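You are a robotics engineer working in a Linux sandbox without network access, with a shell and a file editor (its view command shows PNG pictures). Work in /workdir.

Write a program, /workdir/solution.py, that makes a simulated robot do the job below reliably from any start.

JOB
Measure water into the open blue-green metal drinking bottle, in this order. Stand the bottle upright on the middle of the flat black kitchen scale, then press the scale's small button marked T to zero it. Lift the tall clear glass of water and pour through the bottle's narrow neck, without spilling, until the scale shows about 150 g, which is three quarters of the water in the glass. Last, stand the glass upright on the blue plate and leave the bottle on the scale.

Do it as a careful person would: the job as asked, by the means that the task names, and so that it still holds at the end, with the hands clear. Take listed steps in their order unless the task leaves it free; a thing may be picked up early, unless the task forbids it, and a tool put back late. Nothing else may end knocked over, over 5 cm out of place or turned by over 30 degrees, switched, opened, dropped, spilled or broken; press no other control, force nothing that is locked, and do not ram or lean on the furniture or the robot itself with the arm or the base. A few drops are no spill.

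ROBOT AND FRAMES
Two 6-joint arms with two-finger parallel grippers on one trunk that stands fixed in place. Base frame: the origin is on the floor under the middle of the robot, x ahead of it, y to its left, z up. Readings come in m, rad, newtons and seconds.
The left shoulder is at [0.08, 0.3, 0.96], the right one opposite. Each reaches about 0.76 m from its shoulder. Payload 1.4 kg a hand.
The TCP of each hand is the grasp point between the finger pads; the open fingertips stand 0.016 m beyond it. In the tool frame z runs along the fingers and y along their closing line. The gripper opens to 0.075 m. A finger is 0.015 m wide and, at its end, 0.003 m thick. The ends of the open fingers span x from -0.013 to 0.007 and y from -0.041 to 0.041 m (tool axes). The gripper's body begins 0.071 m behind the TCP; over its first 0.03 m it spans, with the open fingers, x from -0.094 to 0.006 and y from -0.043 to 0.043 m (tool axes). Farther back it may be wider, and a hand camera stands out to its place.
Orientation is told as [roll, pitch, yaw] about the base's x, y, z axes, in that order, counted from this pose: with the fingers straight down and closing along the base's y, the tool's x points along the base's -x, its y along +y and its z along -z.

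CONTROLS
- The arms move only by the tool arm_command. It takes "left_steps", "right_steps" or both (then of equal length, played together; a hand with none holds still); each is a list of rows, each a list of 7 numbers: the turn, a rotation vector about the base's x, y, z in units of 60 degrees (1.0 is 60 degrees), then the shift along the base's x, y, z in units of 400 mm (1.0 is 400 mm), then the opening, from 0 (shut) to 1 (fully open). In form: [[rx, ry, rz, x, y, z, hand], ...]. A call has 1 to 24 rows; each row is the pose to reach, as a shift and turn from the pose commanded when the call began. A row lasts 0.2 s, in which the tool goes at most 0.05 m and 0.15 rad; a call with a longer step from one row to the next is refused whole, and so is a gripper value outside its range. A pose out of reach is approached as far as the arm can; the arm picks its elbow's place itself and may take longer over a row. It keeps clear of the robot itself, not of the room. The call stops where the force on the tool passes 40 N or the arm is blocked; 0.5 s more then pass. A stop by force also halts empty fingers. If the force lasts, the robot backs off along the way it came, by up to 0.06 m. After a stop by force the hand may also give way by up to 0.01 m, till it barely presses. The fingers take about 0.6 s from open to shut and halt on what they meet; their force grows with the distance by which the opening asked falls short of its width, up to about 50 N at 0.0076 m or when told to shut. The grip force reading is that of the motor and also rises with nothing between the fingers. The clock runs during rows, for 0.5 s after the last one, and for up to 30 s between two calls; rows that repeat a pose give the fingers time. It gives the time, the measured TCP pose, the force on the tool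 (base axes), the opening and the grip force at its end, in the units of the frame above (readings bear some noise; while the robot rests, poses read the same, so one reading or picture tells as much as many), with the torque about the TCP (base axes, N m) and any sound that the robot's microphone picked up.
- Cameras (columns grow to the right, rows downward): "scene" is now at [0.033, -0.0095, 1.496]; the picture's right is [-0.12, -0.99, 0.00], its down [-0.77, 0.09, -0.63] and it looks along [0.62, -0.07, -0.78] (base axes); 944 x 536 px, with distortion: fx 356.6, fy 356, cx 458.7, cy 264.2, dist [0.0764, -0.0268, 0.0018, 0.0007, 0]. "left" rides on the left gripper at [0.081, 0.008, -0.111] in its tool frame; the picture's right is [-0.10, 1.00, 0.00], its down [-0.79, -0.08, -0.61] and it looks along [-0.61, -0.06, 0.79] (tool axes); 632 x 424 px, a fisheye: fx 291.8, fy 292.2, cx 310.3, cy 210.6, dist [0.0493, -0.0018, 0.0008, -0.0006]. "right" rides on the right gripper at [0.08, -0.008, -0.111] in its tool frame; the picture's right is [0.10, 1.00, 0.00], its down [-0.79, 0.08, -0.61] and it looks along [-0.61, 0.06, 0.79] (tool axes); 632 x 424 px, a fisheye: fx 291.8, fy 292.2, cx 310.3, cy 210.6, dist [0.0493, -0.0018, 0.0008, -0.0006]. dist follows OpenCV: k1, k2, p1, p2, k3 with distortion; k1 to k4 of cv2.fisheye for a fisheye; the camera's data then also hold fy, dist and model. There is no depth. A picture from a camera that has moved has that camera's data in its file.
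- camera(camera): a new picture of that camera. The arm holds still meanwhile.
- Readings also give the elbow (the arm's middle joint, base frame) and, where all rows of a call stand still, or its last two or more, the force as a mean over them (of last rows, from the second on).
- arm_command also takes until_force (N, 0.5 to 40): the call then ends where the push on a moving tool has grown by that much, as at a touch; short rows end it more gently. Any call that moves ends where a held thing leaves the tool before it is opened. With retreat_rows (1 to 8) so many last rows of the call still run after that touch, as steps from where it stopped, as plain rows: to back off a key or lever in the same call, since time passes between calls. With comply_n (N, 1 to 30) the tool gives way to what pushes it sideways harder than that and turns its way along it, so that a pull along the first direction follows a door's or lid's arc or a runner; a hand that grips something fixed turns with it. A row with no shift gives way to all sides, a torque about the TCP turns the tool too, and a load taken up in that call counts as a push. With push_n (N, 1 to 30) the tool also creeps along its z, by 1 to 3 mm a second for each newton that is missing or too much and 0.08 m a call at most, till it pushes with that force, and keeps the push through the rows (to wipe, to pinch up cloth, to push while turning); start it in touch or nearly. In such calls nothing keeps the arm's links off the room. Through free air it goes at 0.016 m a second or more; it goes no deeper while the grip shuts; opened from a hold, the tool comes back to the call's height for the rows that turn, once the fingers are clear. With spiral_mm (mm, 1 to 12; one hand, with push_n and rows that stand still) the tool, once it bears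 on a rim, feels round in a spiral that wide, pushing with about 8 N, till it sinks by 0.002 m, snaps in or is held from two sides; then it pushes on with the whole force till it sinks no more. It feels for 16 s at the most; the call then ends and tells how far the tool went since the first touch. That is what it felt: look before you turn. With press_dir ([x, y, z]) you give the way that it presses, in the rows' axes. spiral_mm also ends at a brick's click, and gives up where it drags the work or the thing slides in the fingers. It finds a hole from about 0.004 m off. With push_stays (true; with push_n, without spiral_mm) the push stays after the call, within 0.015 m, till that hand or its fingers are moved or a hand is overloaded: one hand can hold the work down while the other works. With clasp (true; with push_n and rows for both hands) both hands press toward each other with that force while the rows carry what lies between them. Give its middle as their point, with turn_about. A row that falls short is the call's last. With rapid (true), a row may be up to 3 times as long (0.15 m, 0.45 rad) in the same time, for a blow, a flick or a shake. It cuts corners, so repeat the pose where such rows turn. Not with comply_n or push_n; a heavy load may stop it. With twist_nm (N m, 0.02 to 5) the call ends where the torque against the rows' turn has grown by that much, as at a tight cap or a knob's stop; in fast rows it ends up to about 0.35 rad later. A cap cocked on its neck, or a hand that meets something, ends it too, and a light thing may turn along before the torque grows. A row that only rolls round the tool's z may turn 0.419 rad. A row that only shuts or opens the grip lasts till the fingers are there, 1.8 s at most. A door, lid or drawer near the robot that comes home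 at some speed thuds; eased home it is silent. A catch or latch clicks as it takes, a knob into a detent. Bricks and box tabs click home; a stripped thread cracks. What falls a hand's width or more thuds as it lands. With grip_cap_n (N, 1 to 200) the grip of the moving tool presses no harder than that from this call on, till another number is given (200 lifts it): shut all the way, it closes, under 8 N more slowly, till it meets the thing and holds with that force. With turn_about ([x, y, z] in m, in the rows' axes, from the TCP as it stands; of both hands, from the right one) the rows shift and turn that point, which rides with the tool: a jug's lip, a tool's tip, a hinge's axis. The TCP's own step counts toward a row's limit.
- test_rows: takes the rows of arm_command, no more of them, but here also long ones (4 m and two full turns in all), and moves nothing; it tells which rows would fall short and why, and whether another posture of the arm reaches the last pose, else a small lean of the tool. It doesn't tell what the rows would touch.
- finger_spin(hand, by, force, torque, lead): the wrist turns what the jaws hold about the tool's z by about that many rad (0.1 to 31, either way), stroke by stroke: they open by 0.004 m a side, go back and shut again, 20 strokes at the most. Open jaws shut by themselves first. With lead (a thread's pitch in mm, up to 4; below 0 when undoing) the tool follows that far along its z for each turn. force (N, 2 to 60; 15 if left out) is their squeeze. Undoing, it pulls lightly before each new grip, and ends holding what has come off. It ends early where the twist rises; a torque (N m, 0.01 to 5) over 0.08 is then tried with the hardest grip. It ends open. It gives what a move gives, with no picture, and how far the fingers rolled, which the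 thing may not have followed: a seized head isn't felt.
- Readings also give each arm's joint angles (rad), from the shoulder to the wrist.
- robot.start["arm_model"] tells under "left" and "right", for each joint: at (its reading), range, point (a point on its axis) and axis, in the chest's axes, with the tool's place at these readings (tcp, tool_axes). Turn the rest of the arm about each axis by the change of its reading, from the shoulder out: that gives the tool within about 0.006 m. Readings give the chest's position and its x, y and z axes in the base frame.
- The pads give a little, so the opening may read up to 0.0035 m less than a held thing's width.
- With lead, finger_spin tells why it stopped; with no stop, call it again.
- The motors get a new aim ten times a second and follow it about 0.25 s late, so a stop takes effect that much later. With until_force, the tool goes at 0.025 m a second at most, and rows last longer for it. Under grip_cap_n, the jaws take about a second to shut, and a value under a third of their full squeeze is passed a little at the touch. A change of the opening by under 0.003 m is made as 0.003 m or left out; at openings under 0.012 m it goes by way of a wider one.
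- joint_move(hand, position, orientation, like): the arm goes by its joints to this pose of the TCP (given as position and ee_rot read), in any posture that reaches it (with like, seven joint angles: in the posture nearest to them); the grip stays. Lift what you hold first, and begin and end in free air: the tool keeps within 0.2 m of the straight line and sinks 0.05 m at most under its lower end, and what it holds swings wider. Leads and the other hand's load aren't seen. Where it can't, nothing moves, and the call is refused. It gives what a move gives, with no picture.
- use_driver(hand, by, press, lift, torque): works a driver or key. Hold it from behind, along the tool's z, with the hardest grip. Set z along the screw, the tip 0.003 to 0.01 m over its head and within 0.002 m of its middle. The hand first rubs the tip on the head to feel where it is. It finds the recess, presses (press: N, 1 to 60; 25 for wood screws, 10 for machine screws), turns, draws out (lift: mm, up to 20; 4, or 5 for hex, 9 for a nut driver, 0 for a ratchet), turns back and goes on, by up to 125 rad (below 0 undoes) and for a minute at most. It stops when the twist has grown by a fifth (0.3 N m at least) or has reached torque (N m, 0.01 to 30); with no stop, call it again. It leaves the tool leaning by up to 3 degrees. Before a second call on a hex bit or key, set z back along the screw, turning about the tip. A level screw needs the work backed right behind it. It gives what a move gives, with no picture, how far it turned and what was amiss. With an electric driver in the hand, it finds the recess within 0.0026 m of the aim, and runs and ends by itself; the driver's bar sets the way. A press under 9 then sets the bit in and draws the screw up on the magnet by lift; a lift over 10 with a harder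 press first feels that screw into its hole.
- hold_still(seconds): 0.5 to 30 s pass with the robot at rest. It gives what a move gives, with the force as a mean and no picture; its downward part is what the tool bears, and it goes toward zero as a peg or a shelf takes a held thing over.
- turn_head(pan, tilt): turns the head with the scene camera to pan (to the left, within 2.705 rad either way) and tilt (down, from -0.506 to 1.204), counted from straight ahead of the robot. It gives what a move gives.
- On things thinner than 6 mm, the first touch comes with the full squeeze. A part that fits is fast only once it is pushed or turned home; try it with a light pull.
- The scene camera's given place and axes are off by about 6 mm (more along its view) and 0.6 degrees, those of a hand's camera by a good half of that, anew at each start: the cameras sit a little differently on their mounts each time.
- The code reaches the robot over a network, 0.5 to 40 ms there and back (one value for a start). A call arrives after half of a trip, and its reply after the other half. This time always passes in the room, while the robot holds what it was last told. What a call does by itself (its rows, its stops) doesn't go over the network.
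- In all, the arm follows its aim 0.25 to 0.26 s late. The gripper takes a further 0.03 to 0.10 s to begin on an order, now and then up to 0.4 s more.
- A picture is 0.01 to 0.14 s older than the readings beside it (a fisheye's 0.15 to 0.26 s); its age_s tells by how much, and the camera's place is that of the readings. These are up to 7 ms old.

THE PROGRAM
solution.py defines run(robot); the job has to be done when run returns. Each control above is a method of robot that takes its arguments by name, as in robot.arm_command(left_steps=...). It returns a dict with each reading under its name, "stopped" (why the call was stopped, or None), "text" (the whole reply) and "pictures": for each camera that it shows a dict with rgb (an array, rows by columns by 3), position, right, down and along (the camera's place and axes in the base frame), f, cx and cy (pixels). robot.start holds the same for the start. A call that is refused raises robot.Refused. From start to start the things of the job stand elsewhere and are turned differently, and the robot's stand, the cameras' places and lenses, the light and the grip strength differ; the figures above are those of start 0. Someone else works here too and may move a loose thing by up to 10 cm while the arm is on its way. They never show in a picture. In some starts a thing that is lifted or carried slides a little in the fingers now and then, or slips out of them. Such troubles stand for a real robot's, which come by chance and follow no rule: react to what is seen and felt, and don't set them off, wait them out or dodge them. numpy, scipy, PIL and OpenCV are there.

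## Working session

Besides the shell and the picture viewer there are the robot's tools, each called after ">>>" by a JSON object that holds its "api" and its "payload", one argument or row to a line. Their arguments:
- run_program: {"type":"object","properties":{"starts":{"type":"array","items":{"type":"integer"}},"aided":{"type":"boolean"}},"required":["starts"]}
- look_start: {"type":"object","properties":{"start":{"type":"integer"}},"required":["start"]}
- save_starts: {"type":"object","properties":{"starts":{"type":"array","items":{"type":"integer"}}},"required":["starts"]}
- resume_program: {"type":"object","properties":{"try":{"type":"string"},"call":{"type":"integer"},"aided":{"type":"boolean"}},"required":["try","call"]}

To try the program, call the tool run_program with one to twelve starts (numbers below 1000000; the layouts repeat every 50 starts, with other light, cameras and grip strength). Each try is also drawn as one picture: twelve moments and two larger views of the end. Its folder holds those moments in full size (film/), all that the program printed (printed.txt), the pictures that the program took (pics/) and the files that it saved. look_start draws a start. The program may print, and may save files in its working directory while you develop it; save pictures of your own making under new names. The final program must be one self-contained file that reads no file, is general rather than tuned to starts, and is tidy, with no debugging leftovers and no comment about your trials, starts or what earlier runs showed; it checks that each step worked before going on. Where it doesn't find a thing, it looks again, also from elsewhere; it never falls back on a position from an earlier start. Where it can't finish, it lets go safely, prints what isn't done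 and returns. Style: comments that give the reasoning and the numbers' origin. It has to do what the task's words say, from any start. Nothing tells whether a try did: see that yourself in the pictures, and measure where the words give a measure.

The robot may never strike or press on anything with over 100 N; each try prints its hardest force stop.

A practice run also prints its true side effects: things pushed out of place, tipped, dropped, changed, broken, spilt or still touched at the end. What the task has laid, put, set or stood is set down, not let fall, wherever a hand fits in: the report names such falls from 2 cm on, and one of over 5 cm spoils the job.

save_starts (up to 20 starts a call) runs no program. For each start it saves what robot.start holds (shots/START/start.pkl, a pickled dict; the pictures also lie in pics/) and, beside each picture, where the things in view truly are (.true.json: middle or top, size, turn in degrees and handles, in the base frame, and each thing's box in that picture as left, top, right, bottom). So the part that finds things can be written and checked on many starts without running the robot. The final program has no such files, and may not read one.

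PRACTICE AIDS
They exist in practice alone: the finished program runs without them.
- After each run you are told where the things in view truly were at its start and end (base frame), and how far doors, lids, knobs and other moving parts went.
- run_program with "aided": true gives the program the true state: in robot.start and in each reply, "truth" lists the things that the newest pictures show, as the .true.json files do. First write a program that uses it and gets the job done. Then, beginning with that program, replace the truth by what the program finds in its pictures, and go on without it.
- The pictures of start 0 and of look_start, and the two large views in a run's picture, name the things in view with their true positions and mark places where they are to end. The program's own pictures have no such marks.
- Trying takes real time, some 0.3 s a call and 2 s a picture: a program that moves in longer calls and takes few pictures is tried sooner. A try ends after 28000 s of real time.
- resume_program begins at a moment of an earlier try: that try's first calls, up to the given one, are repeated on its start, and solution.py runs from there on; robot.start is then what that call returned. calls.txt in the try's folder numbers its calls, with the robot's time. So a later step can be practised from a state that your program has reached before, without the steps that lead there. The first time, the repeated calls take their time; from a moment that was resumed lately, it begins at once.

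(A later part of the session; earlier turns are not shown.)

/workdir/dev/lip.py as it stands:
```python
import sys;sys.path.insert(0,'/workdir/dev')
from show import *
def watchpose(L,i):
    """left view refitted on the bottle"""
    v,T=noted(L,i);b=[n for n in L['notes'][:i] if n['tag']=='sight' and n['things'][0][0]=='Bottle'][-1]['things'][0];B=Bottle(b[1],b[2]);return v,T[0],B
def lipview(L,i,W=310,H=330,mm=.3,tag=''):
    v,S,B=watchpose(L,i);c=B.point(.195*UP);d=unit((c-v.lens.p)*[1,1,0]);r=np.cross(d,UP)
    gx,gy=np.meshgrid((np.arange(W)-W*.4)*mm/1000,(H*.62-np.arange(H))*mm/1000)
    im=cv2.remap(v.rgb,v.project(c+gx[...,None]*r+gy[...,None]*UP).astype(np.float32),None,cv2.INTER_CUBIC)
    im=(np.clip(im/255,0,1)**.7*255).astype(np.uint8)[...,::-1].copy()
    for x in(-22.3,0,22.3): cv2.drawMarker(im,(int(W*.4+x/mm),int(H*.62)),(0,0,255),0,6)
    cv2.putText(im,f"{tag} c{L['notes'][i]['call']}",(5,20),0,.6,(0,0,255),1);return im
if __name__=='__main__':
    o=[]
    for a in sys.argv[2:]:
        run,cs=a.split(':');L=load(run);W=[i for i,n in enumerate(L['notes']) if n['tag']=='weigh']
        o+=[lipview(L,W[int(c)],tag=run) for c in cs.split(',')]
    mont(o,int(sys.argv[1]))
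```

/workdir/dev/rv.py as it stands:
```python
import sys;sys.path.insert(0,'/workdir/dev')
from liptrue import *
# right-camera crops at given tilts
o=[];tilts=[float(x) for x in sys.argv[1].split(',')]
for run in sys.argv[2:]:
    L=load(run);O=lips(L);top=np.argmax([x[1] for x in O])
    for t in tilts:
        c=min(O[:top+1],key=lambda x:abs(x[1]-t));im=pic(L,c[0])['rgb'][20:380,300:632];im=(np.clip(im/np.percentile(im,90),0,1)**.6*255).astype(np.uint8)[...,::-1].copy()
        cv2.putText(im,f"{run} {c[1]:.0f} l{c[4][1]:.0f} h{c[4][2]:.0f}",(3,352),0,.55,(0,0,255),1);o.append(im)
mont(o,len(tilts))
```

>>> {"api": "run_program", "payload": {
  "starts": [130,180,57,107,87,137,71,121,51,101,53,103],
  "aided": true
}}

```text
start 130: the program ran to its end; ended at 297 s after 323 calls; force stops 0; side effects: none; picture: runs/029_start130/film.png
truly, at the start (base frame, m): drinking bottle middle [0.553, 0.277, 1.007], turned -116.0 degrees; kitchen scale pan top [0.698, 0.05, 0.928], turned -90.0 degrees; kitchen scale tare button middle [0.594, -0.005, 0.929], slid to -0.0 (shut 0.0, open 0.002); tall glass middle [0.63, -0.193, 0.985], turned 33.0 degrees; side plate middle [0.805, -0.14, 0.92], turned -90.0 degrees; dishwasher power button middle [0.477, 0.288, 0.771], slid to -0.0 (shut 0.0, open 0.002); dishwasher program dial middle [0.468, 0.228, 0.777], turned to 0.0 degrees (shut 0.0, open 240.0); dishwasher start button middle [0.477, -0.052, 0.771], slid to -0.0 (shut 0.0, open 0.002); steel scourer middle [0.68, -0.3, 0.926]; mug middle [0.6, -0.618, 0.957], turned -90.0 degrees; top drawer middle [0.686, -0.51, 0.778], slid to 0.0 (shut 0.0, open 0.475); dish brush middle [0.77, -0.42, 0.93], turned -90.0 degrees; teaspoon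 middle [0.8, -0.27, 0.917], turned -5.0 degrees; second drawer middle [0.686, -0.51, 0.634], slid to 0.0 (shut 0.0, open 0.475)
truly, at the end (base frame, m): drinking bottle middle [0.682, 0.042, 1.025], turned -136.0 degrees; kitchen scale pan top [0.698, 0.05, 0.928], turned -90.0 degrees; kitchen scale tare button middle [0.594, -0.005, 0.929], slid to -0.0 (shut 0.0, open 0.002); tall glass middle [0.768, -0.152, 0.993], turned 35.0 degrees; side plate middle [0.805, -0.14, 0.92], turned -90.0 degrees; dishwasher power button middle [0.477, 0.288, 0.771], slid to -0.0 (shut 0.0, open 0.002); dishwasher program dial middle [0.468, 0.228, 0.777], turned to 0.0 degrees (shut 0.0, open 240.0); mug middle [0.6, -0.618, 0.957], turned -90.0 degrees
truly, parts that move: kitchen scale tare button slides from 0 (shut) to 2 (open) mm: -0 at the start, -0 to 0.6 on the way, -0 at the end; dishwasher power button slides from 0 (shut) to 2 (open) mm: -0 at the start, -0 to -0 on the way, -0 at the end; dishwasher program dial turns from 0 (shut) to 240 (open) degrees: 0 at the start, 0 to 0 on the way, 0 at the end; dishwasher start button slides from 0 (shut) to 2 (open) mm: -0 at the start, -0 to -0 on the way, -0 at the end; top drawer slides from 0 (shut) to 475 (open) mm: 0 at the start, 0 to 0 on the way, 0 at the end; second drawer slides from 0 (shut) to 475 (open) mm: 0 at the start, 0 to 0 on the way, 0 at the end; wall cupboard light button slides from 0 (shut) to 2 (open) mm: -0 at the start, -0 to -0 on the way, -0 at the end
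Done: the scale shows 150 g.
calls 324 wall 1798 began 17:59:28 ended 18:30:02

start 180: the program ran to its end; ended at 301 s after 329 calls; force stops 0; side effects: spilled 5 ml or g; something was spilt; picture: runs/029_start180/film.png
truly, at the start (base frame, m): drinking bottle middle [0.553, 0.277, 1.007], turned -116.0 degrees; kitchen scale pan top [0.698, 0.05, 0.928], turned -90.0 degrees; kitchen scale tare button middle [0.594, -0.005, 0.929], slid to -0.0 (shut 0.0, open 0.002); tall glass middle [0.63, -0.193, 0.985], turned 33.0 degrees; side plate middle [0.805, -0.14, 0.92], turned -90.0 degrees; dishwasher power button middle [0.477, 0.288, 0.771], slid to -0.0 (shut 0.0, open 0.002); dishwasher program dial middle [0.468, 0.228, 0.777], turned to 0.0 degrees (shut 0.0, open 240.0); dishwasher start button middle [0.477, -0.052, 0.771], slid to -0.0 (shut 0.0, open 0.002); steel scourer middle [0.68, -0.3, 0.926]; mug middle [0.6, -0.618, 0.957], turned -90.0 degrees; top drawer middle [0.686, -0.51, 0.778], slid to 0.0 (shut 0.0, open 0.475); dish brush middle [0.77, -0.42, 0.93], turned -90.0 degrees; teaspoon middle [0.8, -0.27, 0.917], turned -5.0 degrees; second drawer middle [0.686, -0.51, 0.634], slid to 0.0 (shut 0.0, open 0.475)
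truly, at the end (base frame, m): drinking bottle middle [0.683, 0.041, 1.025], turned -136.0 degrees; kitchen scale pan top [0.698, 0.05, 0.928], turned -90.0 degrees; kitchen scale tare button middle [0.594, -0.005, 0.929], slid to -0.0 (shut 0.0, open 0.002); tall glass middle [0.768, -0.151, 0.991], turned 35.0 degrees; side plate middle [0.805, -0.14, 0.92], turned -90.0 degrees; dishwasher power button middle [0.477, 0.288, 0.771], slid to -0.0 (shut 0.0, open 0.002); dishwasher program dial middle [0.468, 0.228, 0.777], turned to 0.0 degrees (shut 0.0, open 240.0); mug middle [0.6, -0.618, 0.957], turned -90.0 degrees
truly, parts that move: kitchen scale tare button slides from 0 (shut) to 2 (open) mm: -0 at the start, -0 to 0.6 on the way, -0 at the end; dishwasher power button slides from 0 (shut) to 2 (open) mm: -0 at the start, -0 to -0 on the way, -0 at the end; dishwasher program dial turns from 0 (shut) to 240 (open) degrees: 0 at the start, 0 to 0 on the way, 0 at the end; dishwasher start button slides from 0 (shut) to 2 (open) mm: -0 at the start, -0 to -0 on the way, -0 at the end; top drawer slides from 0 (shut) to 475 (open) mm: 0 at the start, 0 to 0 on the way, 0 at the end; second drawer slides from 0 (shut) to 475 (open) mm: 0 at the start, 0 to 0 on the way, 0 at the end; wall cupboard light button slides from 0 (shut) to 2 (open) mm: -0 at the start, -0 to -0 on the way, -0 at the end
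Done: the scale shows 148 g.
calls 330 wall 1906 began 18:01:17 ended 18:33:43

start 57: the program ran to its end; ended at 265 s after 278 calls; force stops 0; side effects: none; picture: runs/029_start57/film.png
truly, at the start (base frame, m): drinking bottle middle [0.58, 0.225, 1.007], turned -100.0 degrees; kitchen scale pan top [0.698, 0.05, 0.928], turned -90.0 degrees; kitchen scale tare button middle [0.594, -0.005, 0.929], slid to -0.0 (shut 0.0, open 0.002); tall glass middle [0.638, -0.145, 0.985], turned 36.0 degrees; side plate middle [0.805, -0.14, 0.92], turned -90.0 degrees; dishwasher power button middle [0.477, 0.288, 0.771], slid to -0.0 (shut 0.0, open 0.002); dishwasher program dial middle [0.468, 0.228, 0.777], turned to 0.0 degrees (shut 0.0, open 240.0); steel scourer middle [0.68, -0.3, 0.926]; dishwasher start button middle [0.477, -0.052, 0.771], slid to -0.0 (shut 0.0, open 0.002); mug middle [0.6, -0.618, 0.957], turned -90.0 degrees; top drawer middle [0.686, -0.51, 0.778], slid to 0.0 (shut 0.0, open 0.475); kitchen scale middle [0.68, 0.05, 0.919], turned -90.0 degrees; dish brush middle [0.77, -0.42, 0.93], turned -90.0 degrees; teaspoon middle [0.8, -0.27, 0.917], turned -5.0 degrees; second drawer middle [0.686, -0.51, 0.634], slid to 0.0 (shut 0.0, open 0.475); side plate middle [0.835, 0.31, 0.92], turned -90.0 degrees
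truly, at the end (base frame, m): drinking bottle middle [0.682, 0.042, 1.025], turned -116.0 degrees; kitchen scale pan top [0.698, 0.05, 0.928], turned -90.0 degrees; kitchen scale tare button middle [0.594, -0.005, 0.929], slid to -0.0 (shut 0.0, open 0.002); tall glass middle [0.777, -0.147, 0.991], turned 36.0 degrees; side plate middle [0.805, -0.14, 0.92], turned -90.0 degrees; dishwasher power button middle [0.477, 0.288, 0.771], slid to -0.0 (shut 0.0, open 0.002); dishwasher program dial middle [0.468, 0.228, 0.777], turned to 0.0 degrees (shut 0.0, open 240.0); mug middle [0.6, -0.618, 0.957], turned -90.0 degrees
truly, parts that move: kitchen scale tare button slides from 0 (shut) to 2 (open) mm: -0 at the start, -0 to 1 on the way, -0 at the end; dishwasher power button slides from 0 (shut) to 2 (open) mm: -0 at the start, -0 to -0 on the way, -0 at the end; dishwasher program dial turns from 0 (shut) to 240 (open) degrees: 0 at the start, 0 to 0 on the way, 0 at the end; dishwasher start button slides from 0 (shut) to 2 (open) mm: -0 at the start, -0 to -0 on the way, -0 at the end; top drawer slides from 0 (shut) to 475 (open) mm: 0 at the start, 0 to 0 on the way, 0 at the end; second drawer slides from 0 (shut) to 475 (open) mm: 0 at the start, 0 to 0 on the way, 0 at the end; wall cupboard light button slides from 0 (shut) to 2 (open) mm: -0 at the start, -0 to -0 on the way, -0 at the end
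Done: the scale shows 148 g.
calls 279 wall 1707 began 17:59:28 ended 18:28:30

start 107: the program ran to its end; ended at 275 s after 295 calls; force stops 0; side effects: none; picture: runs/029_start107/film.png
truly, at the start (base frame, m): drinking bottle middle [0.58, 0.225, 1.007], turned -100.0 degrees; kitchen scale pan top [0.698, 0.05, 0.928], turned -90.0 degrees; kitchen scale tare button middle [0.594, -0.005, 0.929], slid to -0.0 (shut 0.0, open 0.002); tall glass middle [0.638, -0.145, 0.985], turned 36.0 degrees; side plate middle [0.805, -0.14, 0.92], turned -90.0 degrees; dishwasher power button middle [0.477, 0.288, 0.771], slid to -0.0 (shut 0.0, open 0.002); dishwasher program dial middle [0.468, 0.228, 0.777], turned to 0.0 degrees (shut 0.0, open 240.0); steel scourer middle [0.68, -0.3, 0.926]; dishwasher start button middle [0.477, -0.052, 0.771], slid to -0.0 (shut 0.0, open 0.002); mug middle [0.6, -0.618, 0.957], turned -90.0 degrees; top drawer middle [0.686, -0.51, 0.778], slid to 0.0 (shut 0.0, open 0.475); kitchen scale middle [0.68, 0.05, 0.919], turned -90.0 degrees; dish brush middle [0.77, -0.42, 0.93], turned -90.0 degrees; teaspoon middle [0.8, -0.27, 0.917], turned -5.0 degrees; second drawer middle [0.686, -0.51, 0.634], slid to 0.0 (shut 0.0, open 0.475); side plate middle [0.835, 0.31, 0.92], turned -90.0 degrees
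truly, at the end (base frame, m): drinking bottle middle [0.683, 0.042, 1.025], turned -115.0 degrees; kitchen scale pan top [0.698, 0.05, 0.928], turned -90.0 degrees; kitchen scale tare button middle [0.594, -0.005, 0.929], slid to -0.0 (shut 0.0, open 0.002); tall glass middle [0.779, -0.146, 0.991], turned 34.0 degrees; side plate middle [0.805, -0.14, 0.92], turned -90.0 degrees; dishwasher power button middle [0.477, 0.288, 0.771], slid to -0.0 (shut 0.0, open 0.002); dishwasher program dial middle [0.468, 0.228, 0.777], turned to 0.0 degrees (shut 0.0, open 240.0); mug middle [0.6, -0.618, 0.957], turned -90.0 degrees
truly, parts that move: kitchen scale tare button slides from 0 (shut) to 2 (open) mm: -0 at the start, -0 to 1.1 on the way, -0 at the end; dishwasher power button slides from 0 (shut) to 2 (open) mm: -0 at the start, -0 to -0 on the way, -0 at the end; dishwasher program dial turns from 0 (shut) to 240 (open) degrees: 0 at the start, 0 to 0 on the way, 0 at the end; dishwasher start button slides from 0 (shut) to 2 (open) mm: -0 at the start, -0 to -0 on the way, -0 at the end; top drawer slides from 0 (shut) to 475 (open) mm: 0 at the start, 0 to 0 on the way, 0 at the end; second drawer slides from 0 (shut) to 475 (open) mm: 0 at the start, 0 to 0 on the way, 0 at the end; wall cupboard light button slides from 0 (shut) to 2 (open) mm: -0 at the start, -0 to -0 on the way, -0 at the end
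Done: the scale shows 147 g.
calls 296 wall 1848 began 18:00:20 ended 18:31:48

start 87: the program ran to its end; ended at 283 s after 301 calls; force stops 0; side effects: none; picture: runs/029_start87/film.png
truly, at the start (base frame, m): drinking bottle middle [0.583, 0.196, 1.007], turned -124.0 degrees; kitchen scale pan top [0.698, 0.05, 0.928], turned -90.0 degrees; kitchen scale tare button middle [0.594, -0.005, 0.929], slid to -0.0 (shut 0.0, open 0.002); tall glass middle [0.53, -0.142, 0.985], turned -111.0 degrees; side plate middle [0.805, -0.14, 0.92], turned -90.0 degrees; dishwasher power button middle [0.477, 0.288, 0.771], slid to -0.0 (shut 0.0, open 0.002); dishwasher program dial middle [0.468, 0.228, 0.777], turned to 0.0 degrees (shut 0.0, open 240.0); steel scourer middle [0.68, -0.3, 0.926]; dishwasher start button middle [0.477, -0.052, 0.771], slid to -0.0 (shut 0.0, open 0.002); mug middle [0.6, -0.618, 0.957], turned -90.0 degrees; top drawer middle [0.686, -0.51, 0.778], slid to 0.0 (shut 0.0, open 0.475); kitchen scale middle [0.68, 0.05, 0.919], turned -90.0 degrees; dish brush middle [0.77, -0.42, 0.93], turned -90.0 degrees; teaspoon middle [0.8, -0.27, 0.917], turned -5.0 degrees; second drawer middle [0.686, -0.51, 0.634], slid to 0.0 (shut 0.0, open 0.475); side plate middle [0.835, 0.31, 0.92], turned -90.0 degrees
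truly, at the end (base frame, m): drinking bottle middle [0.682, 0.037, 1.025], turned -135.0 degrees; kitchen scale pan top [0.698, 0.05, 0.928], turned -90.0 degrees; kitchen scale tare button middle [0.594, -0.005, 0.929], slid to -0.0 (shut 0.0, open 0.002); tall glass middle [0.782, -0.148, 0.991], turned -116.0 degrees; side plate middle [0.805, -0.14, 0.92], turned -90.0 degrees; dishwasher power button middle [0.477, 0.288, 0.771], slid to -0.0 (shut 0.0, open 0.002); dishwasher program dial middle [0.468, 0.228, 0.777], turned to 0.0 degrees (shut 0.0, open 240.0); mug middle [0.6, -0.618, 0.957], turned -90.0 degrees
truly, parts that move: kitchen scale tare button slides from 0 (shut) to 2 (open) mm: -0 at the start, -0 to 0.3 on the way, -0 at the end; dishwasher power button slides from 0 (shut) to 2 (open) mm: -0 at the start, -0 to -0 on the way, -0 at the end; dishwasher program dial turns from 0 (shut) to 240 (open) degrees: 0 at the start, 0 to 0 on the way, 0 at the end; dishwasher start button slides from 0 (shut) to 2 (open) mm: -0 at the start, -0 to -0 on the way, -0 at the end; top drawer slides from 0 (shut) to 475 (open) mm: 0 at the start, 0 to 0 on the way, 0 at the end; second drawer slides from 0 (shut) to 475 (open) mm: 0 at the start, 0 to 0 on the way, 0 at the end; wall cupboard light button slides from 0 (shut) to 2 (open) mm: -0 at the start, -0 to -0 on the way, -0 at the end
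Done: the scale shows 146 g.
calls 302 wall 1791 began 17:59:28 ended 18:29:54

start 137: the program ran to its end; ended at 287 s after 311 calls; force stops 0; side effects: none; picture: runs/029_start137/film.png
truly, at the start (base frame, m): drinking bottle middle [0.583, 0.196, 1.007], turned -124.0 degrees; kitchen scale pan top [0.698, 0.05, 0.928], turned -90.0 degrees; kitchen scale tare button middle [0.594, -0.005, 0.929], slid to -0.0 (shut 0.0, open 0.002); tall glass middle [0.53, -0.142, 0.985], turned -111.0 degrees; side plate middle [0.805, -0.14, 0.92], turned -90.0 degrees; dishwasher power button middle [0.477, 0.288, 0.771], slid to -0.0 (shut 0.0, open 0.002); dishwasher program dial middle [0.468, 0.228, 0.777], turned to 0.0 degrees (shut 0.0, open 240.0); dishwasher start button middle [0.477, -0.052, 0.771], slid to -0.0 (shut 0.0, open 0.002); steel scourer middle [0.68, -0.3, 0.926]; top drawer middle [0.686, -0.51, 0.778], slid to 0.0 (shut 0.0, open 0.475); mug middle [0.6, -0.618, 0.957], turned -90.0 degrees; kitchen scale middle [0.68, 0.05, 0.919], turned -90.0 degrees; dish brush middle [0.77, -0.42, 0.93], turned -90.0 degrees; teaspoon middle [0.8, -0.27, 0.917], turned -5.0 degrees; second drawer middle [0.686, -0.51, 0.634], slid to 0.0 (shut 0.0, open 0.475); side plate middle [0.835, 0.31, 0.92], turned -90.0 degrees
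truly, at the end (base frame, m): drinking bottle middle [0.683, 0.038, 1.025], turned -135.0 degrees; kitchen scale pan top [0.698, 0.05, 0.928], turned -90.0 degrees; kitchen scale tare button middle [0.594, -0.005, 0.929], slid to -0.0 (shut 0.0, open 0.002); tall glass middle [0.78, -0.147, 0.991], turned -116.0 degrees; side plate middle [0.805, -0.14, 0.92], turned -90.0 degrees; dishwasher power button middle [0.477, 0.288, 0.771], slid to -0.0 (shut 0.0, open 0.002); dishwasher program dial middle [0.468, 0.228, 0.777], turned to 0.0 degrees (shut 0.0, open 240.0); mug middle [0.6, -0.618, 0.957], turned -90.0 degrees
truly, parts that move: kitchen scale tare button slides from 0 (shut) to 2 (open) mm: -0 at the start, -0 to 1 on the way, -0 at the end; dishwasher power button slides from 0 (shut) to 2 (open) mm: -0 at the start, -0 to -0 on the way, -0 at the end; dishwasher program dial turns from 0 (shut) to 240 (open) degrees: 0 at the start, 0 to 0 on the way, 0 at the end; dishwasher start button slides from 0 (shut) to 2 (open) mm: -0 at the start, -0 to -0 on the way, -0 at the end; top drawer slides from 0 (shut) to 475 (open) mm: 0 at the start, 0 to 0 on the way, 0 at the end; second drawer slides from 0 (shut) to 475 (open) mm: 0 at the start, 0 to 0 on the way, 0 at the end; wall cupboard light button slides from 0 (shut) to 2 (open) mm: -0 at the start, -0 to -0 on the way, -0 at the end
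Done: the scale shows 148 g.
calls 312 wall 1817 began 18:00:20 ended 18:31:20

start 71: the program ran to its end; ended at 286 s after 296 calls; force stops 0; side effects: none; picture: runs/029_start71/film.png
truly, at the start (base frame, m): drinking bottle middle [0.573, 0.232, 1.007], turned -164.0 degrees; kitchen scale pan top [0.698, 0.05, 0.928], turned -90.0 degrees; kitchen scale tare button middle [0.594, -0.005, 0.929], slid to -0.0 (shut 0.0, open 0.002); tall glass middle [0.62, -0.191, 0.985], turned 110.0 degrees; side plate middle [0.805, -0.14, 0.92], turned -90.0 degrees; dishwasher power button middle [0.477, 0.288, 0.771], slid to -0.0 (shut 0.0, open 0.002); dishwasher program dial middle [0.468, 0.228, 0.777], turned to 0.0 degrees (shut 0.0, open 240.0); steel scourer middle [0.68, -0.3, 0.926]; dishwasher start button middle [0.477, -0.052, 0.771], slid to -0.0 (shut 0.0, open 0.002); mug middle [0.6, -0.618, 0.957], turned -90.0 degrees; top drawer middle [0.686, -0.51, 0.778], slid to 0.0 (shut 0.0, open 0.475); kitchen scale middle [0.68, 0.05, 0.919], turned -90.0 degrees; dish brush middle [0.77, -0.42, 0.93], turned -90.0 degrees; teaspoon middle [0.8, -0.27, 0.917], turned -5.0 degrees; second drawer middle [0.686, -0.51, 0.634], slid to 0.0 (shut 0.0, open 0.475); side plate middle [0.835, 0.31, 0.92], turned -90.0 degrees
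truly, at the end (base frame, m): drinking bottle middle [0.682, 0.043, 1.025], turned -179.0 degrees; kitchen scale pan top [0.698, 0.05, 0.928], turned -90.0 degrees; kitchen scale tare button middle [0.594, -0.005, 0.929], slid to -0.0 (shut 0.0, open 0.002); tall glass middle [0.786, -0.144, 0.991], turned 112.0 degrees; side plate middle [0.805, -0.14, 0.92], turned -90.0 degrees; dishwasher power button middle [0.477, 0.288, 0.771], slid to -0.0 (shut 0.0, open 0.002); dishwasher program dial middle [0.468, 0.228, 0.777], turned to 0.0 degrees (shut 0.0, open 240.0); mug middle [0.6, -0.618, 0.957], turned -90.0 degrees
truly, parts that move: kitchen scale tare button slides from 0 (shut) to 2 (open) mm: -0 at the start, -0 to 0.5 on the way, -0 at the end; dishwasher power button slides from 0 (shut) to 2 (open) mm: -0 at the start, -0 to -0 on the way, -0 at the end; dishwasher program dial turns from 0 (shut) to 240 (open) degrees: 0 at the start, 0 to 0 on the way, 0 at the end; dishwasher start button slides from 0 (shut) to 2 (open) mm: -0 at the start, -0 to -0 on the way, -0 at the end; top drawer slides from 0 (shut) to 475 (open) mm: 0 at the start, 0 to 0 on the way, 0 at the end; second drawer slides from 0 (shut) to 475 (open) mm: 0 at the start, 0 to 0 on the way, 0 at the end; wall cupboard light button slides from 0 (shut) to 2 (open) mm: -0 at the start, -0 to -0 on the way, -0 at the end
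Done: the scale shows 149 g.
calls 297 wall 1768 began 18:00:17 ended 18:30:19

start 121: the program ran to its end; ended at 303 s after 327 calls; force stops 0; side effects: spilled 5 ml or g; something was spilt; picture: runs/029_start121/film.png
truly, at the start (base frame, m): drinking bottle middle [0.573, 0.232, 1.007], turned -164.0 degrees; kitchen scale pan top [0.698, 0.05, 0.928], turned -90.0 degrees; kitchen scale tare button middle [0.594, -0.005, 0.929], slid to -0.0 (shut 0.0, open 0.002); tall glass middle [0.62, -0.191, 0.985], turned 110.0 degrees; side plate middle [0.805, -0.14, 0.92], turned -90.0 degrees; dishwasher power button middle [0.477, 0.288, 0.771], slid to -0.0 (shut 0.0, open 0.002); dishwasher program dial middle [0.468, 0.228, 0.777], turned to 0.0 degrees (shut 0.0, open 240.0); dishwasher start button middle [0.477, -0.052, 0.771], slid to -0.0 (shut 0.0, open 0.002); steel scourer middle [0.68, -0.3, 0.926]; top drawer middle [0.686, -0.51, 0.778], slid to 0.0 (shut 0.0, open 0.475); mug middle [0.6, -0.618, 0.957], turned -90.0 degrees; kitchen scale middle [0.68, 0.05, 0.919], turned -90.0 degrees; dish brush middle [0.77, -0.42, 0.93], turned -90.0 degrees; teaspoon middle [0.8, -0.27, 0.917], turned -5.0 degrees; side plate middle [0.835, 0.31, 0.92], turned -90.0 degrees; second drawer middle [0.686, -0.51, 0.634], slid to 0.0 (shut 0.0, open 0.475)
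truly, at the end (base frame, m): drinking bottle middle [0.683, 0.044, 1.025], turned -179.0 degrees; kitchen scale pan top [0.698, 0.05, 0.928], turned -90.0 degrees; kitchen scale tare button middle [0.594, -0.005, 0.929], slid to -0.0 (shut 0.0, open 0.002); tall glass middle [0.785, -0.146, 0.991], turned 112.0 degrees; side plate middle [0.805, -0.14, 0.92], turned -90.0 degrees; dishwasher power button middle [0.477, 0.288, 0.771], slid to -0.0 (shut 0.0, open 0.002); dishwasher program dial middle [0.468, 0.228, 0.777], turned to 0.0 degrees (shut 0.0, open 240.0); mug middle [0.6, -0.618, 0.957], turned -90.0 degrees
truly, parts that move: kitchen scale tare button slides from 0 (shut) to 2 (open) mm: -0 at the start, -0 to 1 on the way, -0 at the end; dishwasher power button slides from 0 (shut) to 2 (open) mm: -0 at the start, -0 to -0 on the way, -0 at the end; dishwasher program dial turns from 0 (shut) to 240 (open) degrees: 0 at the start, 0 to 0 on the way, 0 at the end; dishwasher start button slides from 0 (shut) to 2 (open) mm: -0 at the start, -0 to -0 on the way, -0 at the end; top drawer slides from 0 (shut) to 475 (open) mm: 0 at the start, 0 to 0 on the way, 0 at the end; second drawer slides from 0 (shut) to 475 (open) mm: 0 at the start, 0 to 0 on the way, 0 at the end; wall cupboard light button slides from 0 (shut) to 2 (open) mm: -0 at the start, -0 to -0 on the way, -0 at the end
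Done: the scale shows 148 g.
calls 328 wall 1892 began 18:01:16 ended 18:33:28

start 51: the program ran to its end; ended at 293 s after 316 calls; force stops 0; side effects: none; picture: runs/029_start51/film.png
truly, at the start (base frame, m): drinking bottle middle [0.445, 0.139, 1.007], turned -58.0 degrees; kitchen scale pan top [0.598, -0.05, 0.928], turned -90.0 degrees; kitchen scale tare button middle [0.494, -0.105, 0.929], slid to -0.0 (shut 0.0, open 0.002); tall glass middle [0.555, -0.313, 0.985], turned 174.0 degrees; side plate middle [0.705, -0.24, 0.92], turned -90.0 degrees; dishwasher power button middle [0.377, 0.188, 0.771], slid to -0.0 (shut 0.0, open 0.002); dishwasher start button middle [0.377, -0.152, 0.771], slid to -0.0 (shut 0.0, open 0.002); dishwasher program dial middle [0.368, 0.128, 0.777], turned to 0.0 degrees (shut 0.0, open 240.0); steel scourer middle [0.58, -0.4, 0.926]; kitchen scale middle [0.58, -0.05, 0.919], turned -90.0 degrees; side plate middle [0.735, 0.21, 0.92], turned -90.0 degrees; teaspoon middle [0.7, -0.37, 0.917], turned -5.0 degrees
truly, at the end (base frame, m): drinking bottle middle [0.599, -0.053, 1.025], turned -68.0 degrees; kitchen scale pan top [0.598, -0.05, 0.928], turned -90.0 degrees; kitchen scale tare button middle [0.494, -0.105, 0.929], slid to -0.0 (shut 0.0, open 0.002); tall glass middle [0.702, -0.244, 0.991], turned -179.0 degrees; side plate middle [0.705, -0.24, 0.92], turned -90.0 degrees; steel scourer middle [0.58, -0.4, 0.926]; dishwasher power button middle [0.377, 0.188, 0.771], slid to -0.0 (shut 0.0, open 0.002); dishwasher start button middle [0.377, -0.152, 0.771], slid to -0.0 (shut 0.0, open 0.002); dishwasher program dial middle [0.368, 0.128, 0.777], turned to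 0.0 degrees (shut 0.0, open 240.0); mug middle [0.5, -0.718, 0.957], turned -90.0 degrees
truly, parts that move: kitchen scale tare button slides from 0 (shut) to 2 (open) mm: -0 at the start, -0 to 1 on the way, -0 at the end; dishwasher power button slides from 0 (shut) to 2 (open) mm: -0 at the start, -0 to -0 on the way, -0 at the end; dishwasher start button slides from 0 (shut) to 2 (open) mm: -0 at the start, -0 to -0 on the way, -0 at the end; dishwasher program dial turns from 0 (shut) to 240 (open) degrees: 0 at the start, 0 to 0 on the way, 0 at the end; top drawer slides from 0 (shut) to 475 (open) mm: 0 at the start, 0 to 0 on the way, 0 at the end; wall cupboard light button slides from 0 (shut) to 2 (open) mm: -0 at the start, -0 to -0 on the way, -0 at the end
Done: the scale shows 147 g.
calls 317 wall 1741 began 18:01:15 ended 18:30:53

start 101: the program ran to its end; ended at 294 s after 319 calls; force stops 0; side effects: none; picture: runs/029_start101/film.png
truly, at the start (base frame, m): drinking bottle middle [0.445, 0.139, 1.007], turned -58.0 degrees; kitchen scale pan top [0.598, -0.05, 0.928], turned -90.0 degrees; kitchen scale tare button middle [0.494, -0.105, 0.929], slid to -0.0 (shut 0.0, open 0.002); tall glass middle [0.555, -0.313, 0.985], turned 174.0 degrees; side plate middle [0.705, -0.24, 0.92], turned -90.0 degrees; dishwasher power button middle [0.377, 0.188, 0.771], slid to -0.0 (shut 0.0, open 0.002); dishwasher start button middle [0.377, -0.152, 0.771], slid to -0.0 (shut 0.0, open 0.002); dishwasher program dial middle [0.368, 0.128, 0.777], turned to 0.0 degrees (shut 0.0, open 240.0); steel scourer middle [0.58, -0.4, 0.926]; kitchen scale middle [0.58, -0.05, 0.919], turned -90.0 degrees; side plate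 middle [0.735, 0.21, 0.92], turned -90.0 degrees; teaspoon middle [0.7, -0.37, 0.917], turned -5.0 degrees
truly, at the end (base frame, m): drinking bottle middle [0.598, -0.05, 1.025], turned -69.0 degrees; kitchen scale pan top [0.598, -0.05, 0.928], turned -90.0 degrees; kitchen scale tare button middle [0.494, -0.105, 0.929], slid to -0.0 (shut 0.0, open 0.002); tall glass middle [0.699, -0.244, 0.991], turned -179.0 degrees; side plate middle [0.705, -0.24, 0.92], turned -90.0 degrees; steel scourer middle [0.58, -0.4, 0.926]; dishwasher power button middle [0.377, 0.188, 0.771], slid to -0.0 (shut 0.0, open 0.002); dishwasher program dial middle [0.368, 0.128, 0.777], turned to 0.0 degrees (shut 0.0, open 240.0); dishwasher start button middle [0.377, -0.152, 0.771], slid to -0.0 (shut 0.0, open 0.002); mug middle [0.5, -0.718, 0.957], turned -90.0 degrees
truly, parts that move: kitchen scale tare button slides from 0 (shut) to 2 (open) mm: -0 at the start, -0 to 1 on the way, -0 at the end; dishwasher power button slides from 0 (shut) to 2 (open) mm: -0 at the start, -0 to -0 on the way, -0 at the end; dishwasher start button slides from 0 (shut) to 2 (open) mm: -0 at the start, -0 to -0 on the way, -0 at the end; dishwasher program dial turns from 0 (shut) to 240 (open) degrees: 0 at the start, 0 to 0 on the way, 0 at the end; top drawer slides from 0 (shut) to 475 (open) mm: 0 at the start, 0 to 0 on the way, 0 at the end; wall cupboard light button slides from 0 (shut) to 2 (open) mm: -0 at the start, -0 to -0 on the way, -0 at the end
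Done: the scale shows 148 g.
calls 320 wall 1783 began 18:00:20 ended 18:30:42

start 53: the program ran to its end; ended at 289 s after 303 calls; force stops 0; side effects: none; picture: runs/029_start53/film.png
truly, at the start (base frame, m): drinking bottle middle [0.51, 0.147, 1.007], turned 121.0 degrees; kitchen scale pan top [0.598, -0.05, 0.928], turned -90.0 degrees; kitchen scale tare button middle [0.494, -0.105, 0.929], slid to -0.0 (shut 0.0, open 0.002); tall glass middle [0.516, -0.24, 0.985], turned -137.0 degrees; side plate middle [0.705, -0.24, 0.92], turned -90.0 degrees; dishwasher power button middle [0.377, 0.188, 0.771], slid to -0.0 (shut 0.0, open 0.002); dishwasher start button middle [0.377, -0.152, 0.771], slid to -0.0 (shut 0.0, open 0.002); dishwasher program dial middle [0.368, 0.128, 0.777], turned to 0.0 degrees (shut 0.0, open 240.0); steel scourer middle [0.58, -0.4, 0.926]; kitchen scale middle [0.58, -0.05, 0.919], turned -90.0 degrees; side plate middle [0.735, 0.21, 0.92], turned -90.0 degrees; teaspoon middle [0.7, -0.37, 0.917], turned -5.0 degrees
truly, at the end (base frame, m): drinking bottle middle [0.6, -0.049, 1.025], turned 107.0 degrees; kitchen scale pan top [0.598, -0.05, 0.928], turned -90.0 degrees; kitchen scale tare button middle [0.494, -0.105, 0.929], slid to -0.0 (shut 0.0, open 0.002); tall glass middle [0.7, -0.243, 0.991], turned -141.0 degrees; side plate middle [0.705, -0.24, 0.92], turned -90.0 degrees; steel scourer middle [0.58, -0.4, 0.926]; dishwasher power button middle [0.377, 0.188, 0.771], slid to -0.0 (shut 0.0, open 0.002); dishwasher program dial middle [0.368, 0.128, 0.777], turned to 0.0 degrees (shut 0.0, open 240.0); mug middle [0.5, -0.718, 0.957], turned -90.0 degrees; dishwasher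 start button middle [0.377, -0.152, 0.771], slid to -0.0 (shut 0.0, open 0.002)
truly, parts that move: kitchen scale tare button slides from 0 (shut) to 2 (open) mm: -0 at the start, -0 to 0.9 on the way, -0 at the end; dishwasher power button slides from 0 (shut) to 2 (open) mm: -0 at the start, -0 to -0 on the way, -0 at the end; dishwasher start button slides from 0 (shut) to 2 (open) mm: -0 at the start, -0 to -0 on the way, -0 at the end; dishwasher program dial turns from 0 (shut) to 240 (open) degrees: 0 at the start, 0 to 0 on the way, 0 at the end; wall cupboard light button slides from 0 (shut) to 2 (open) mm: -0 at the start, -0 to -0 on the way, -0 at the end
Done: the scale shows 149 g.
calls 304 wall 1672 began 17:59:29 ended 18:27:53

start 103: the program ran to its end; ended at 284 s after 308 calls; force stops 0; side effects: none; picture: runs/029_start103/film.png
truly, at the start (base frame, m): drinking bottle middle [0.51, 0.147, 1.007], turned 121.0 degrees; kitchen scale pan top [0.598, -0.05, 0.928], turned -90.0 degrees; kitchen scale tare button middle [0.494, -0.105, 0.929], slid to -0.0 (shut 0.0, open 0.002); tall glass middle [0.516, -0.24, 0.985], turned -137.0 degrees; side plate middle [0.705, -0.24, 0.92], turned -90.0 degrees; dishwasher power button middle [0.377, 0.188, 0.771], slid to -0.0 (shut 0.0, open 0.002); dishwasher start button middle [0.377, -0.152, 0.771], slid to -0.0 (shut 0.0, open 0.002); dishwasher program dial middle [0.368, 0.128, 0.777], turned to 0.0 degrees (shut 0.0, open 240.0); steel scourer middle [0.58, -0.4, 0.926]; kitchen scale middle [0.58, -0.05, 0.919], turned -90.0 degrees; side plate middle [0.735, 0.21, 0.92], turned -90.0 degrees; teaspoon middle [0.7, -0.37, 0.917], turned -5.0 degrees
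truly, at the end (base frame, m): drinking bottle middle [0.6, -0.052, 1.025], turned 106.0 degrees; kitchen scale pan top [0.598, -0.05, 0.928], turned -90.0 degrees; kitchen scale tare button middle [0.494, -0.105, 0.929], slid to -0.0 (shut 0.0, open 0.002); tall glass middle [0.703, -0.245, 0.991], turned -139.0 degrees; side plate middle [0.705, -0.24, 0.92], turned -90.0 degrees; steel scourer middle [0.58, -0.4, 0.926]; dishwasher power button middle [0.377, 0.188, 0.771], slid to -0.0 (shut 0.0, open 0.002); dishwasher program dial middle [0.368, 0.128, 0.777], turned to 0.0 degrees (shut 0.0, open 240.0); mug middle [0.5, -0.718, 0.957], turned -90.0 degrees; dishwasher start button middle [0.377, -0.152, 0.771], slid to -0.0 (shut 0.0, open 0.002)
truly, parts that move: kitchen scale tare button slides from 0 (shut) to 2 (open) mm: -0 at the start, -0 to 1 on the way, -0 at the end; dishwasher power button slides from 0 (shut) to 2 (open) mm: -0 at the start, -0 to -0 on the way, -0 at the end; dishwasher start button slides from 0 (shut) to 2 (open) mm: -0 at the start, -0 to -0 on the way, -0 at the end; dishwasher program dial turns from 0 (shut) to 240 (open) degrees: 0 at the start, 0 to 0 on the way, 0 at the end; wall cupboard light button slides from 0 (shut) to 2 (open) mm: -0 at the start, -0 to -0 on the way, -0 at the end
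Done: the scale shows 149 g.
calls 309 wall 1782 began 18:01:18 ended 18:31:36
```

```bash
cd /workdir && R="29s130 29s57 29s87 29s71 29s51 29s53 29s180 29s107 29s137 29s121 29s101 29s103"; python3 dev/wet.py 6 $R; python3 dev/wet2.py $R
```

```text
29s130 ahead -3.0 0.0 left [ -5.  -4.  -6.  -7.  -7.  -9. -10. -10.  -9.] up 39.0 27.0
29s57 ahead -3.0 -1.0 left [ -5.  -7.  -8. -10.  -9. -10. -10. -13. -13.] up 33.0 24.0
29s87 ahead 1.0 3.0 left [ -5.  -6.  -6.  -7.  -6.  -8.  -8. -10.  -9.] up 37.0 29.0
29s71 ahead -2.0 2.0 left [-2. -2. -3. -3. -4. -3. -3. -5. -5.] up 38.0 25.0
29s51 ahead 1.0 4.0 left [ -3.  -4.  -6.  -7.  -8. -10. -11. -10. -10.] up 25.0 17.0
29s53 ahead -3.0 3.0 left [ 0. -2. -2. -4. -5. -5. -6.] up 33.0 22.0
29s180 ahead -3.0 0.0 left [ -5.  -6.  -6.  -8.  -9.  -9. -11. -12. -12. -12. -11. -12.] up 37.0 28.0
29s107 ahead -4.0 -2.0 left [-4. -4. -4. -5. -5. -6. -8. -9. -8. -8. -9. -8.] up 35.0 22.0
29s137 ahead -2.0 1.0 left [ -4.  -5.  -7.  -8.  -7.  -7.  -7.  -9. -10. -10.  -9.  -9.] up 35.0 26.0
29s121 ahead 3.0 4.0 left [-1. -2. -1. -3. -5. -7. -6. -7. -7. -8. -8. -8.] up 37.0 30.0
29s101 ahead 0.0 5.0 left [-1. -3. -4. -3. -5. -5. -4. -6. -5. -5.] up 24.0 19.0
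29s103 ahead -0.0 4.0 left [-2. -4. -5. -7. -7. -8. -8. -8. -8. -8.] up 25.0 16.0
29s130 63(-5):0/0 65(-4):0/2 67(-5):0/24 69(-4):0/25 71(-6):0/31 73(-7):0/31 75(-7):13/31 77(-9):20/41 79(-10):21/44 81(-10):48/42 82(-9):56/50 1(44):48/439
29s57  63(-5):0/0 65(-6):0/24 67(-5):0/37 69(-7):0/38 71(-8):0/66 73(-10):0/65 75(-9):0/66 77(-10):1/81 79(-10):1/82 81(-13):1/88 82(-13):21/92 3(-105):15/407
29s87  63(-5):0/0 65(-3):0/42 67(-5):0/42 69(-6):0/45 71(-6):0/45 73(-7):15/51 75(-6):30/49 77(-8):46/71 79(-8):67/71 81(-10):83/65 81(-9):76/64 1(-56):50/376
29s71  63(-0):0/0 65(1):0/8 67(-2):0/18 69(-2):0/40 71(-3):0/68 73(-3):0/72 75(-4):6/73 77(-3):31/94 79(-3):33/81 81(-5):33/82 82(-5):48/81 3(-95):33/388
29s51  62(-2):0/0 65(-3):0/0 67(-3):14/0 69(-4):5/0 71(-6):8/0 73(-7):11/0 75(-8):10/0 77(-10):54/0 80(-11):54/0 80(-10):56/0 81(-10):58/0 1(152):33/255
29s53  63(3):0/0 65(1):0/0 67(0):0/0 69(-2):0/1 71(-2):12/7 73(-4):46/8 75(-5):72/32 77(-5):74/26 79(-6):74/58 1(-32):57/348
29s180 63(-6):0/1 65(-4):11/61 67(-5):15/72 69(-6):14/89 71(-6):14/116 73(-8):15/124 74(-9):56/141 76(-9):48/139 76(-11):52/139 78(-12):56/145 79(-12):56/144 80(-12):58/142 81(-11):52/160 82(-12):51/195 0(115):24/446
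29s107 63(-3):0/0 65(-2):0/5 67(-4):0/44 69(-4):0/69 71(-4):0/73 73(-5):0/73 74(-5):0/72 75(-6):1/68 77(-8):26/93 78(-9):30/89 79(-8):28/92 80(-8):40/85 81(-9):45/93 82(-8):43/94 0(-41):20/443
29s137 63(-3):0/0 65(-4):0/0 67(-4):0/1 69(-5):0/18 71(-7):0/16 73(-8):0/21 74(-7):0/32 76(-7):16/40 76(-7):19/35 78(-9):44/45 79(-10):57/52 80(-10):58/55 82(-9):57/54 82(-9):58/67 0(-114):46/412
29s121 63(-2):0/2 65(-2):0/16 67(-1):0/104 69(-2):1/107 71(-1):0/118 73(-3):30/104 74(-5):35/94 75(-7):38/110 76(-6):29/115 78(-7):36/112 79(-7):72/110 80(-8):69/149 81(-8):80/159 82(-8):79/154 1(71):46/393
29s101 63(0):0/0 65(-1):1/0 67(-1):0/1 69(-3):1/1 71(-4):2/11 73(-3):10/13 74(-5):46/8 75(-5):61/12 77(-4):63/9 78(-6):81/22 79(-5):85/22 80(-5):102/20 0(-85):53/289
29s103 63(-1):0/1 64(-1):0/5 67(-2):2/13 69(-4):1/12 71(-5):4/15 73(-7):2/25 74(-7):3/17 76(-8):3/32 76(-8):5/30 78(-8):15/42 79(-8):13/39 80(-8):18/63 0(46):5/338
```

View /workdir/pics/m.png

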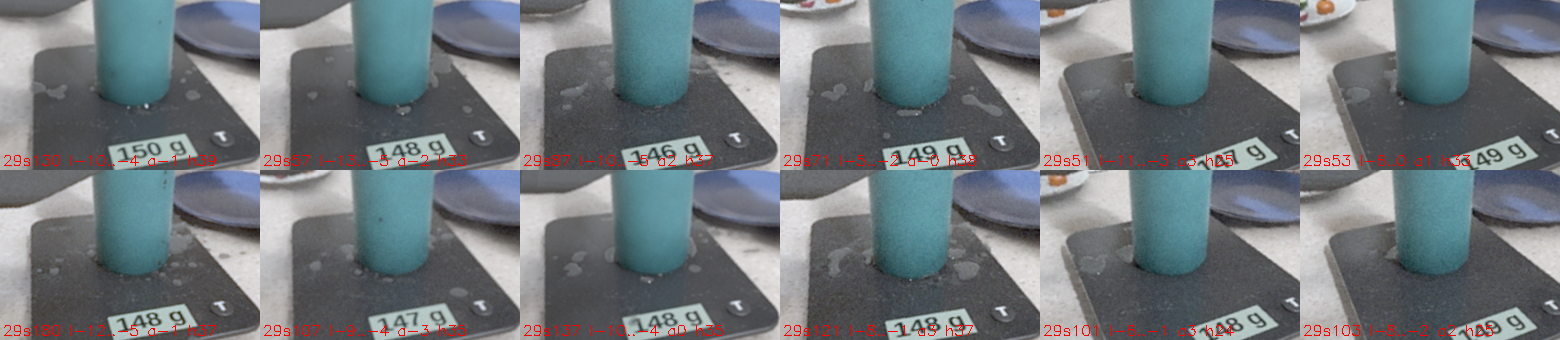

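```bash
cd /workdir && python3 dev/lip.py 5 29s121:2,3,4,5,6 29s71:2,3,4,5,6 29s180:2,3,4,5,6; cp pics/m.png pics/m1.png; python3 dev/rv.py 63,65,67,69,73 29s121 29s71 29s180
```

```text
(no output)
```

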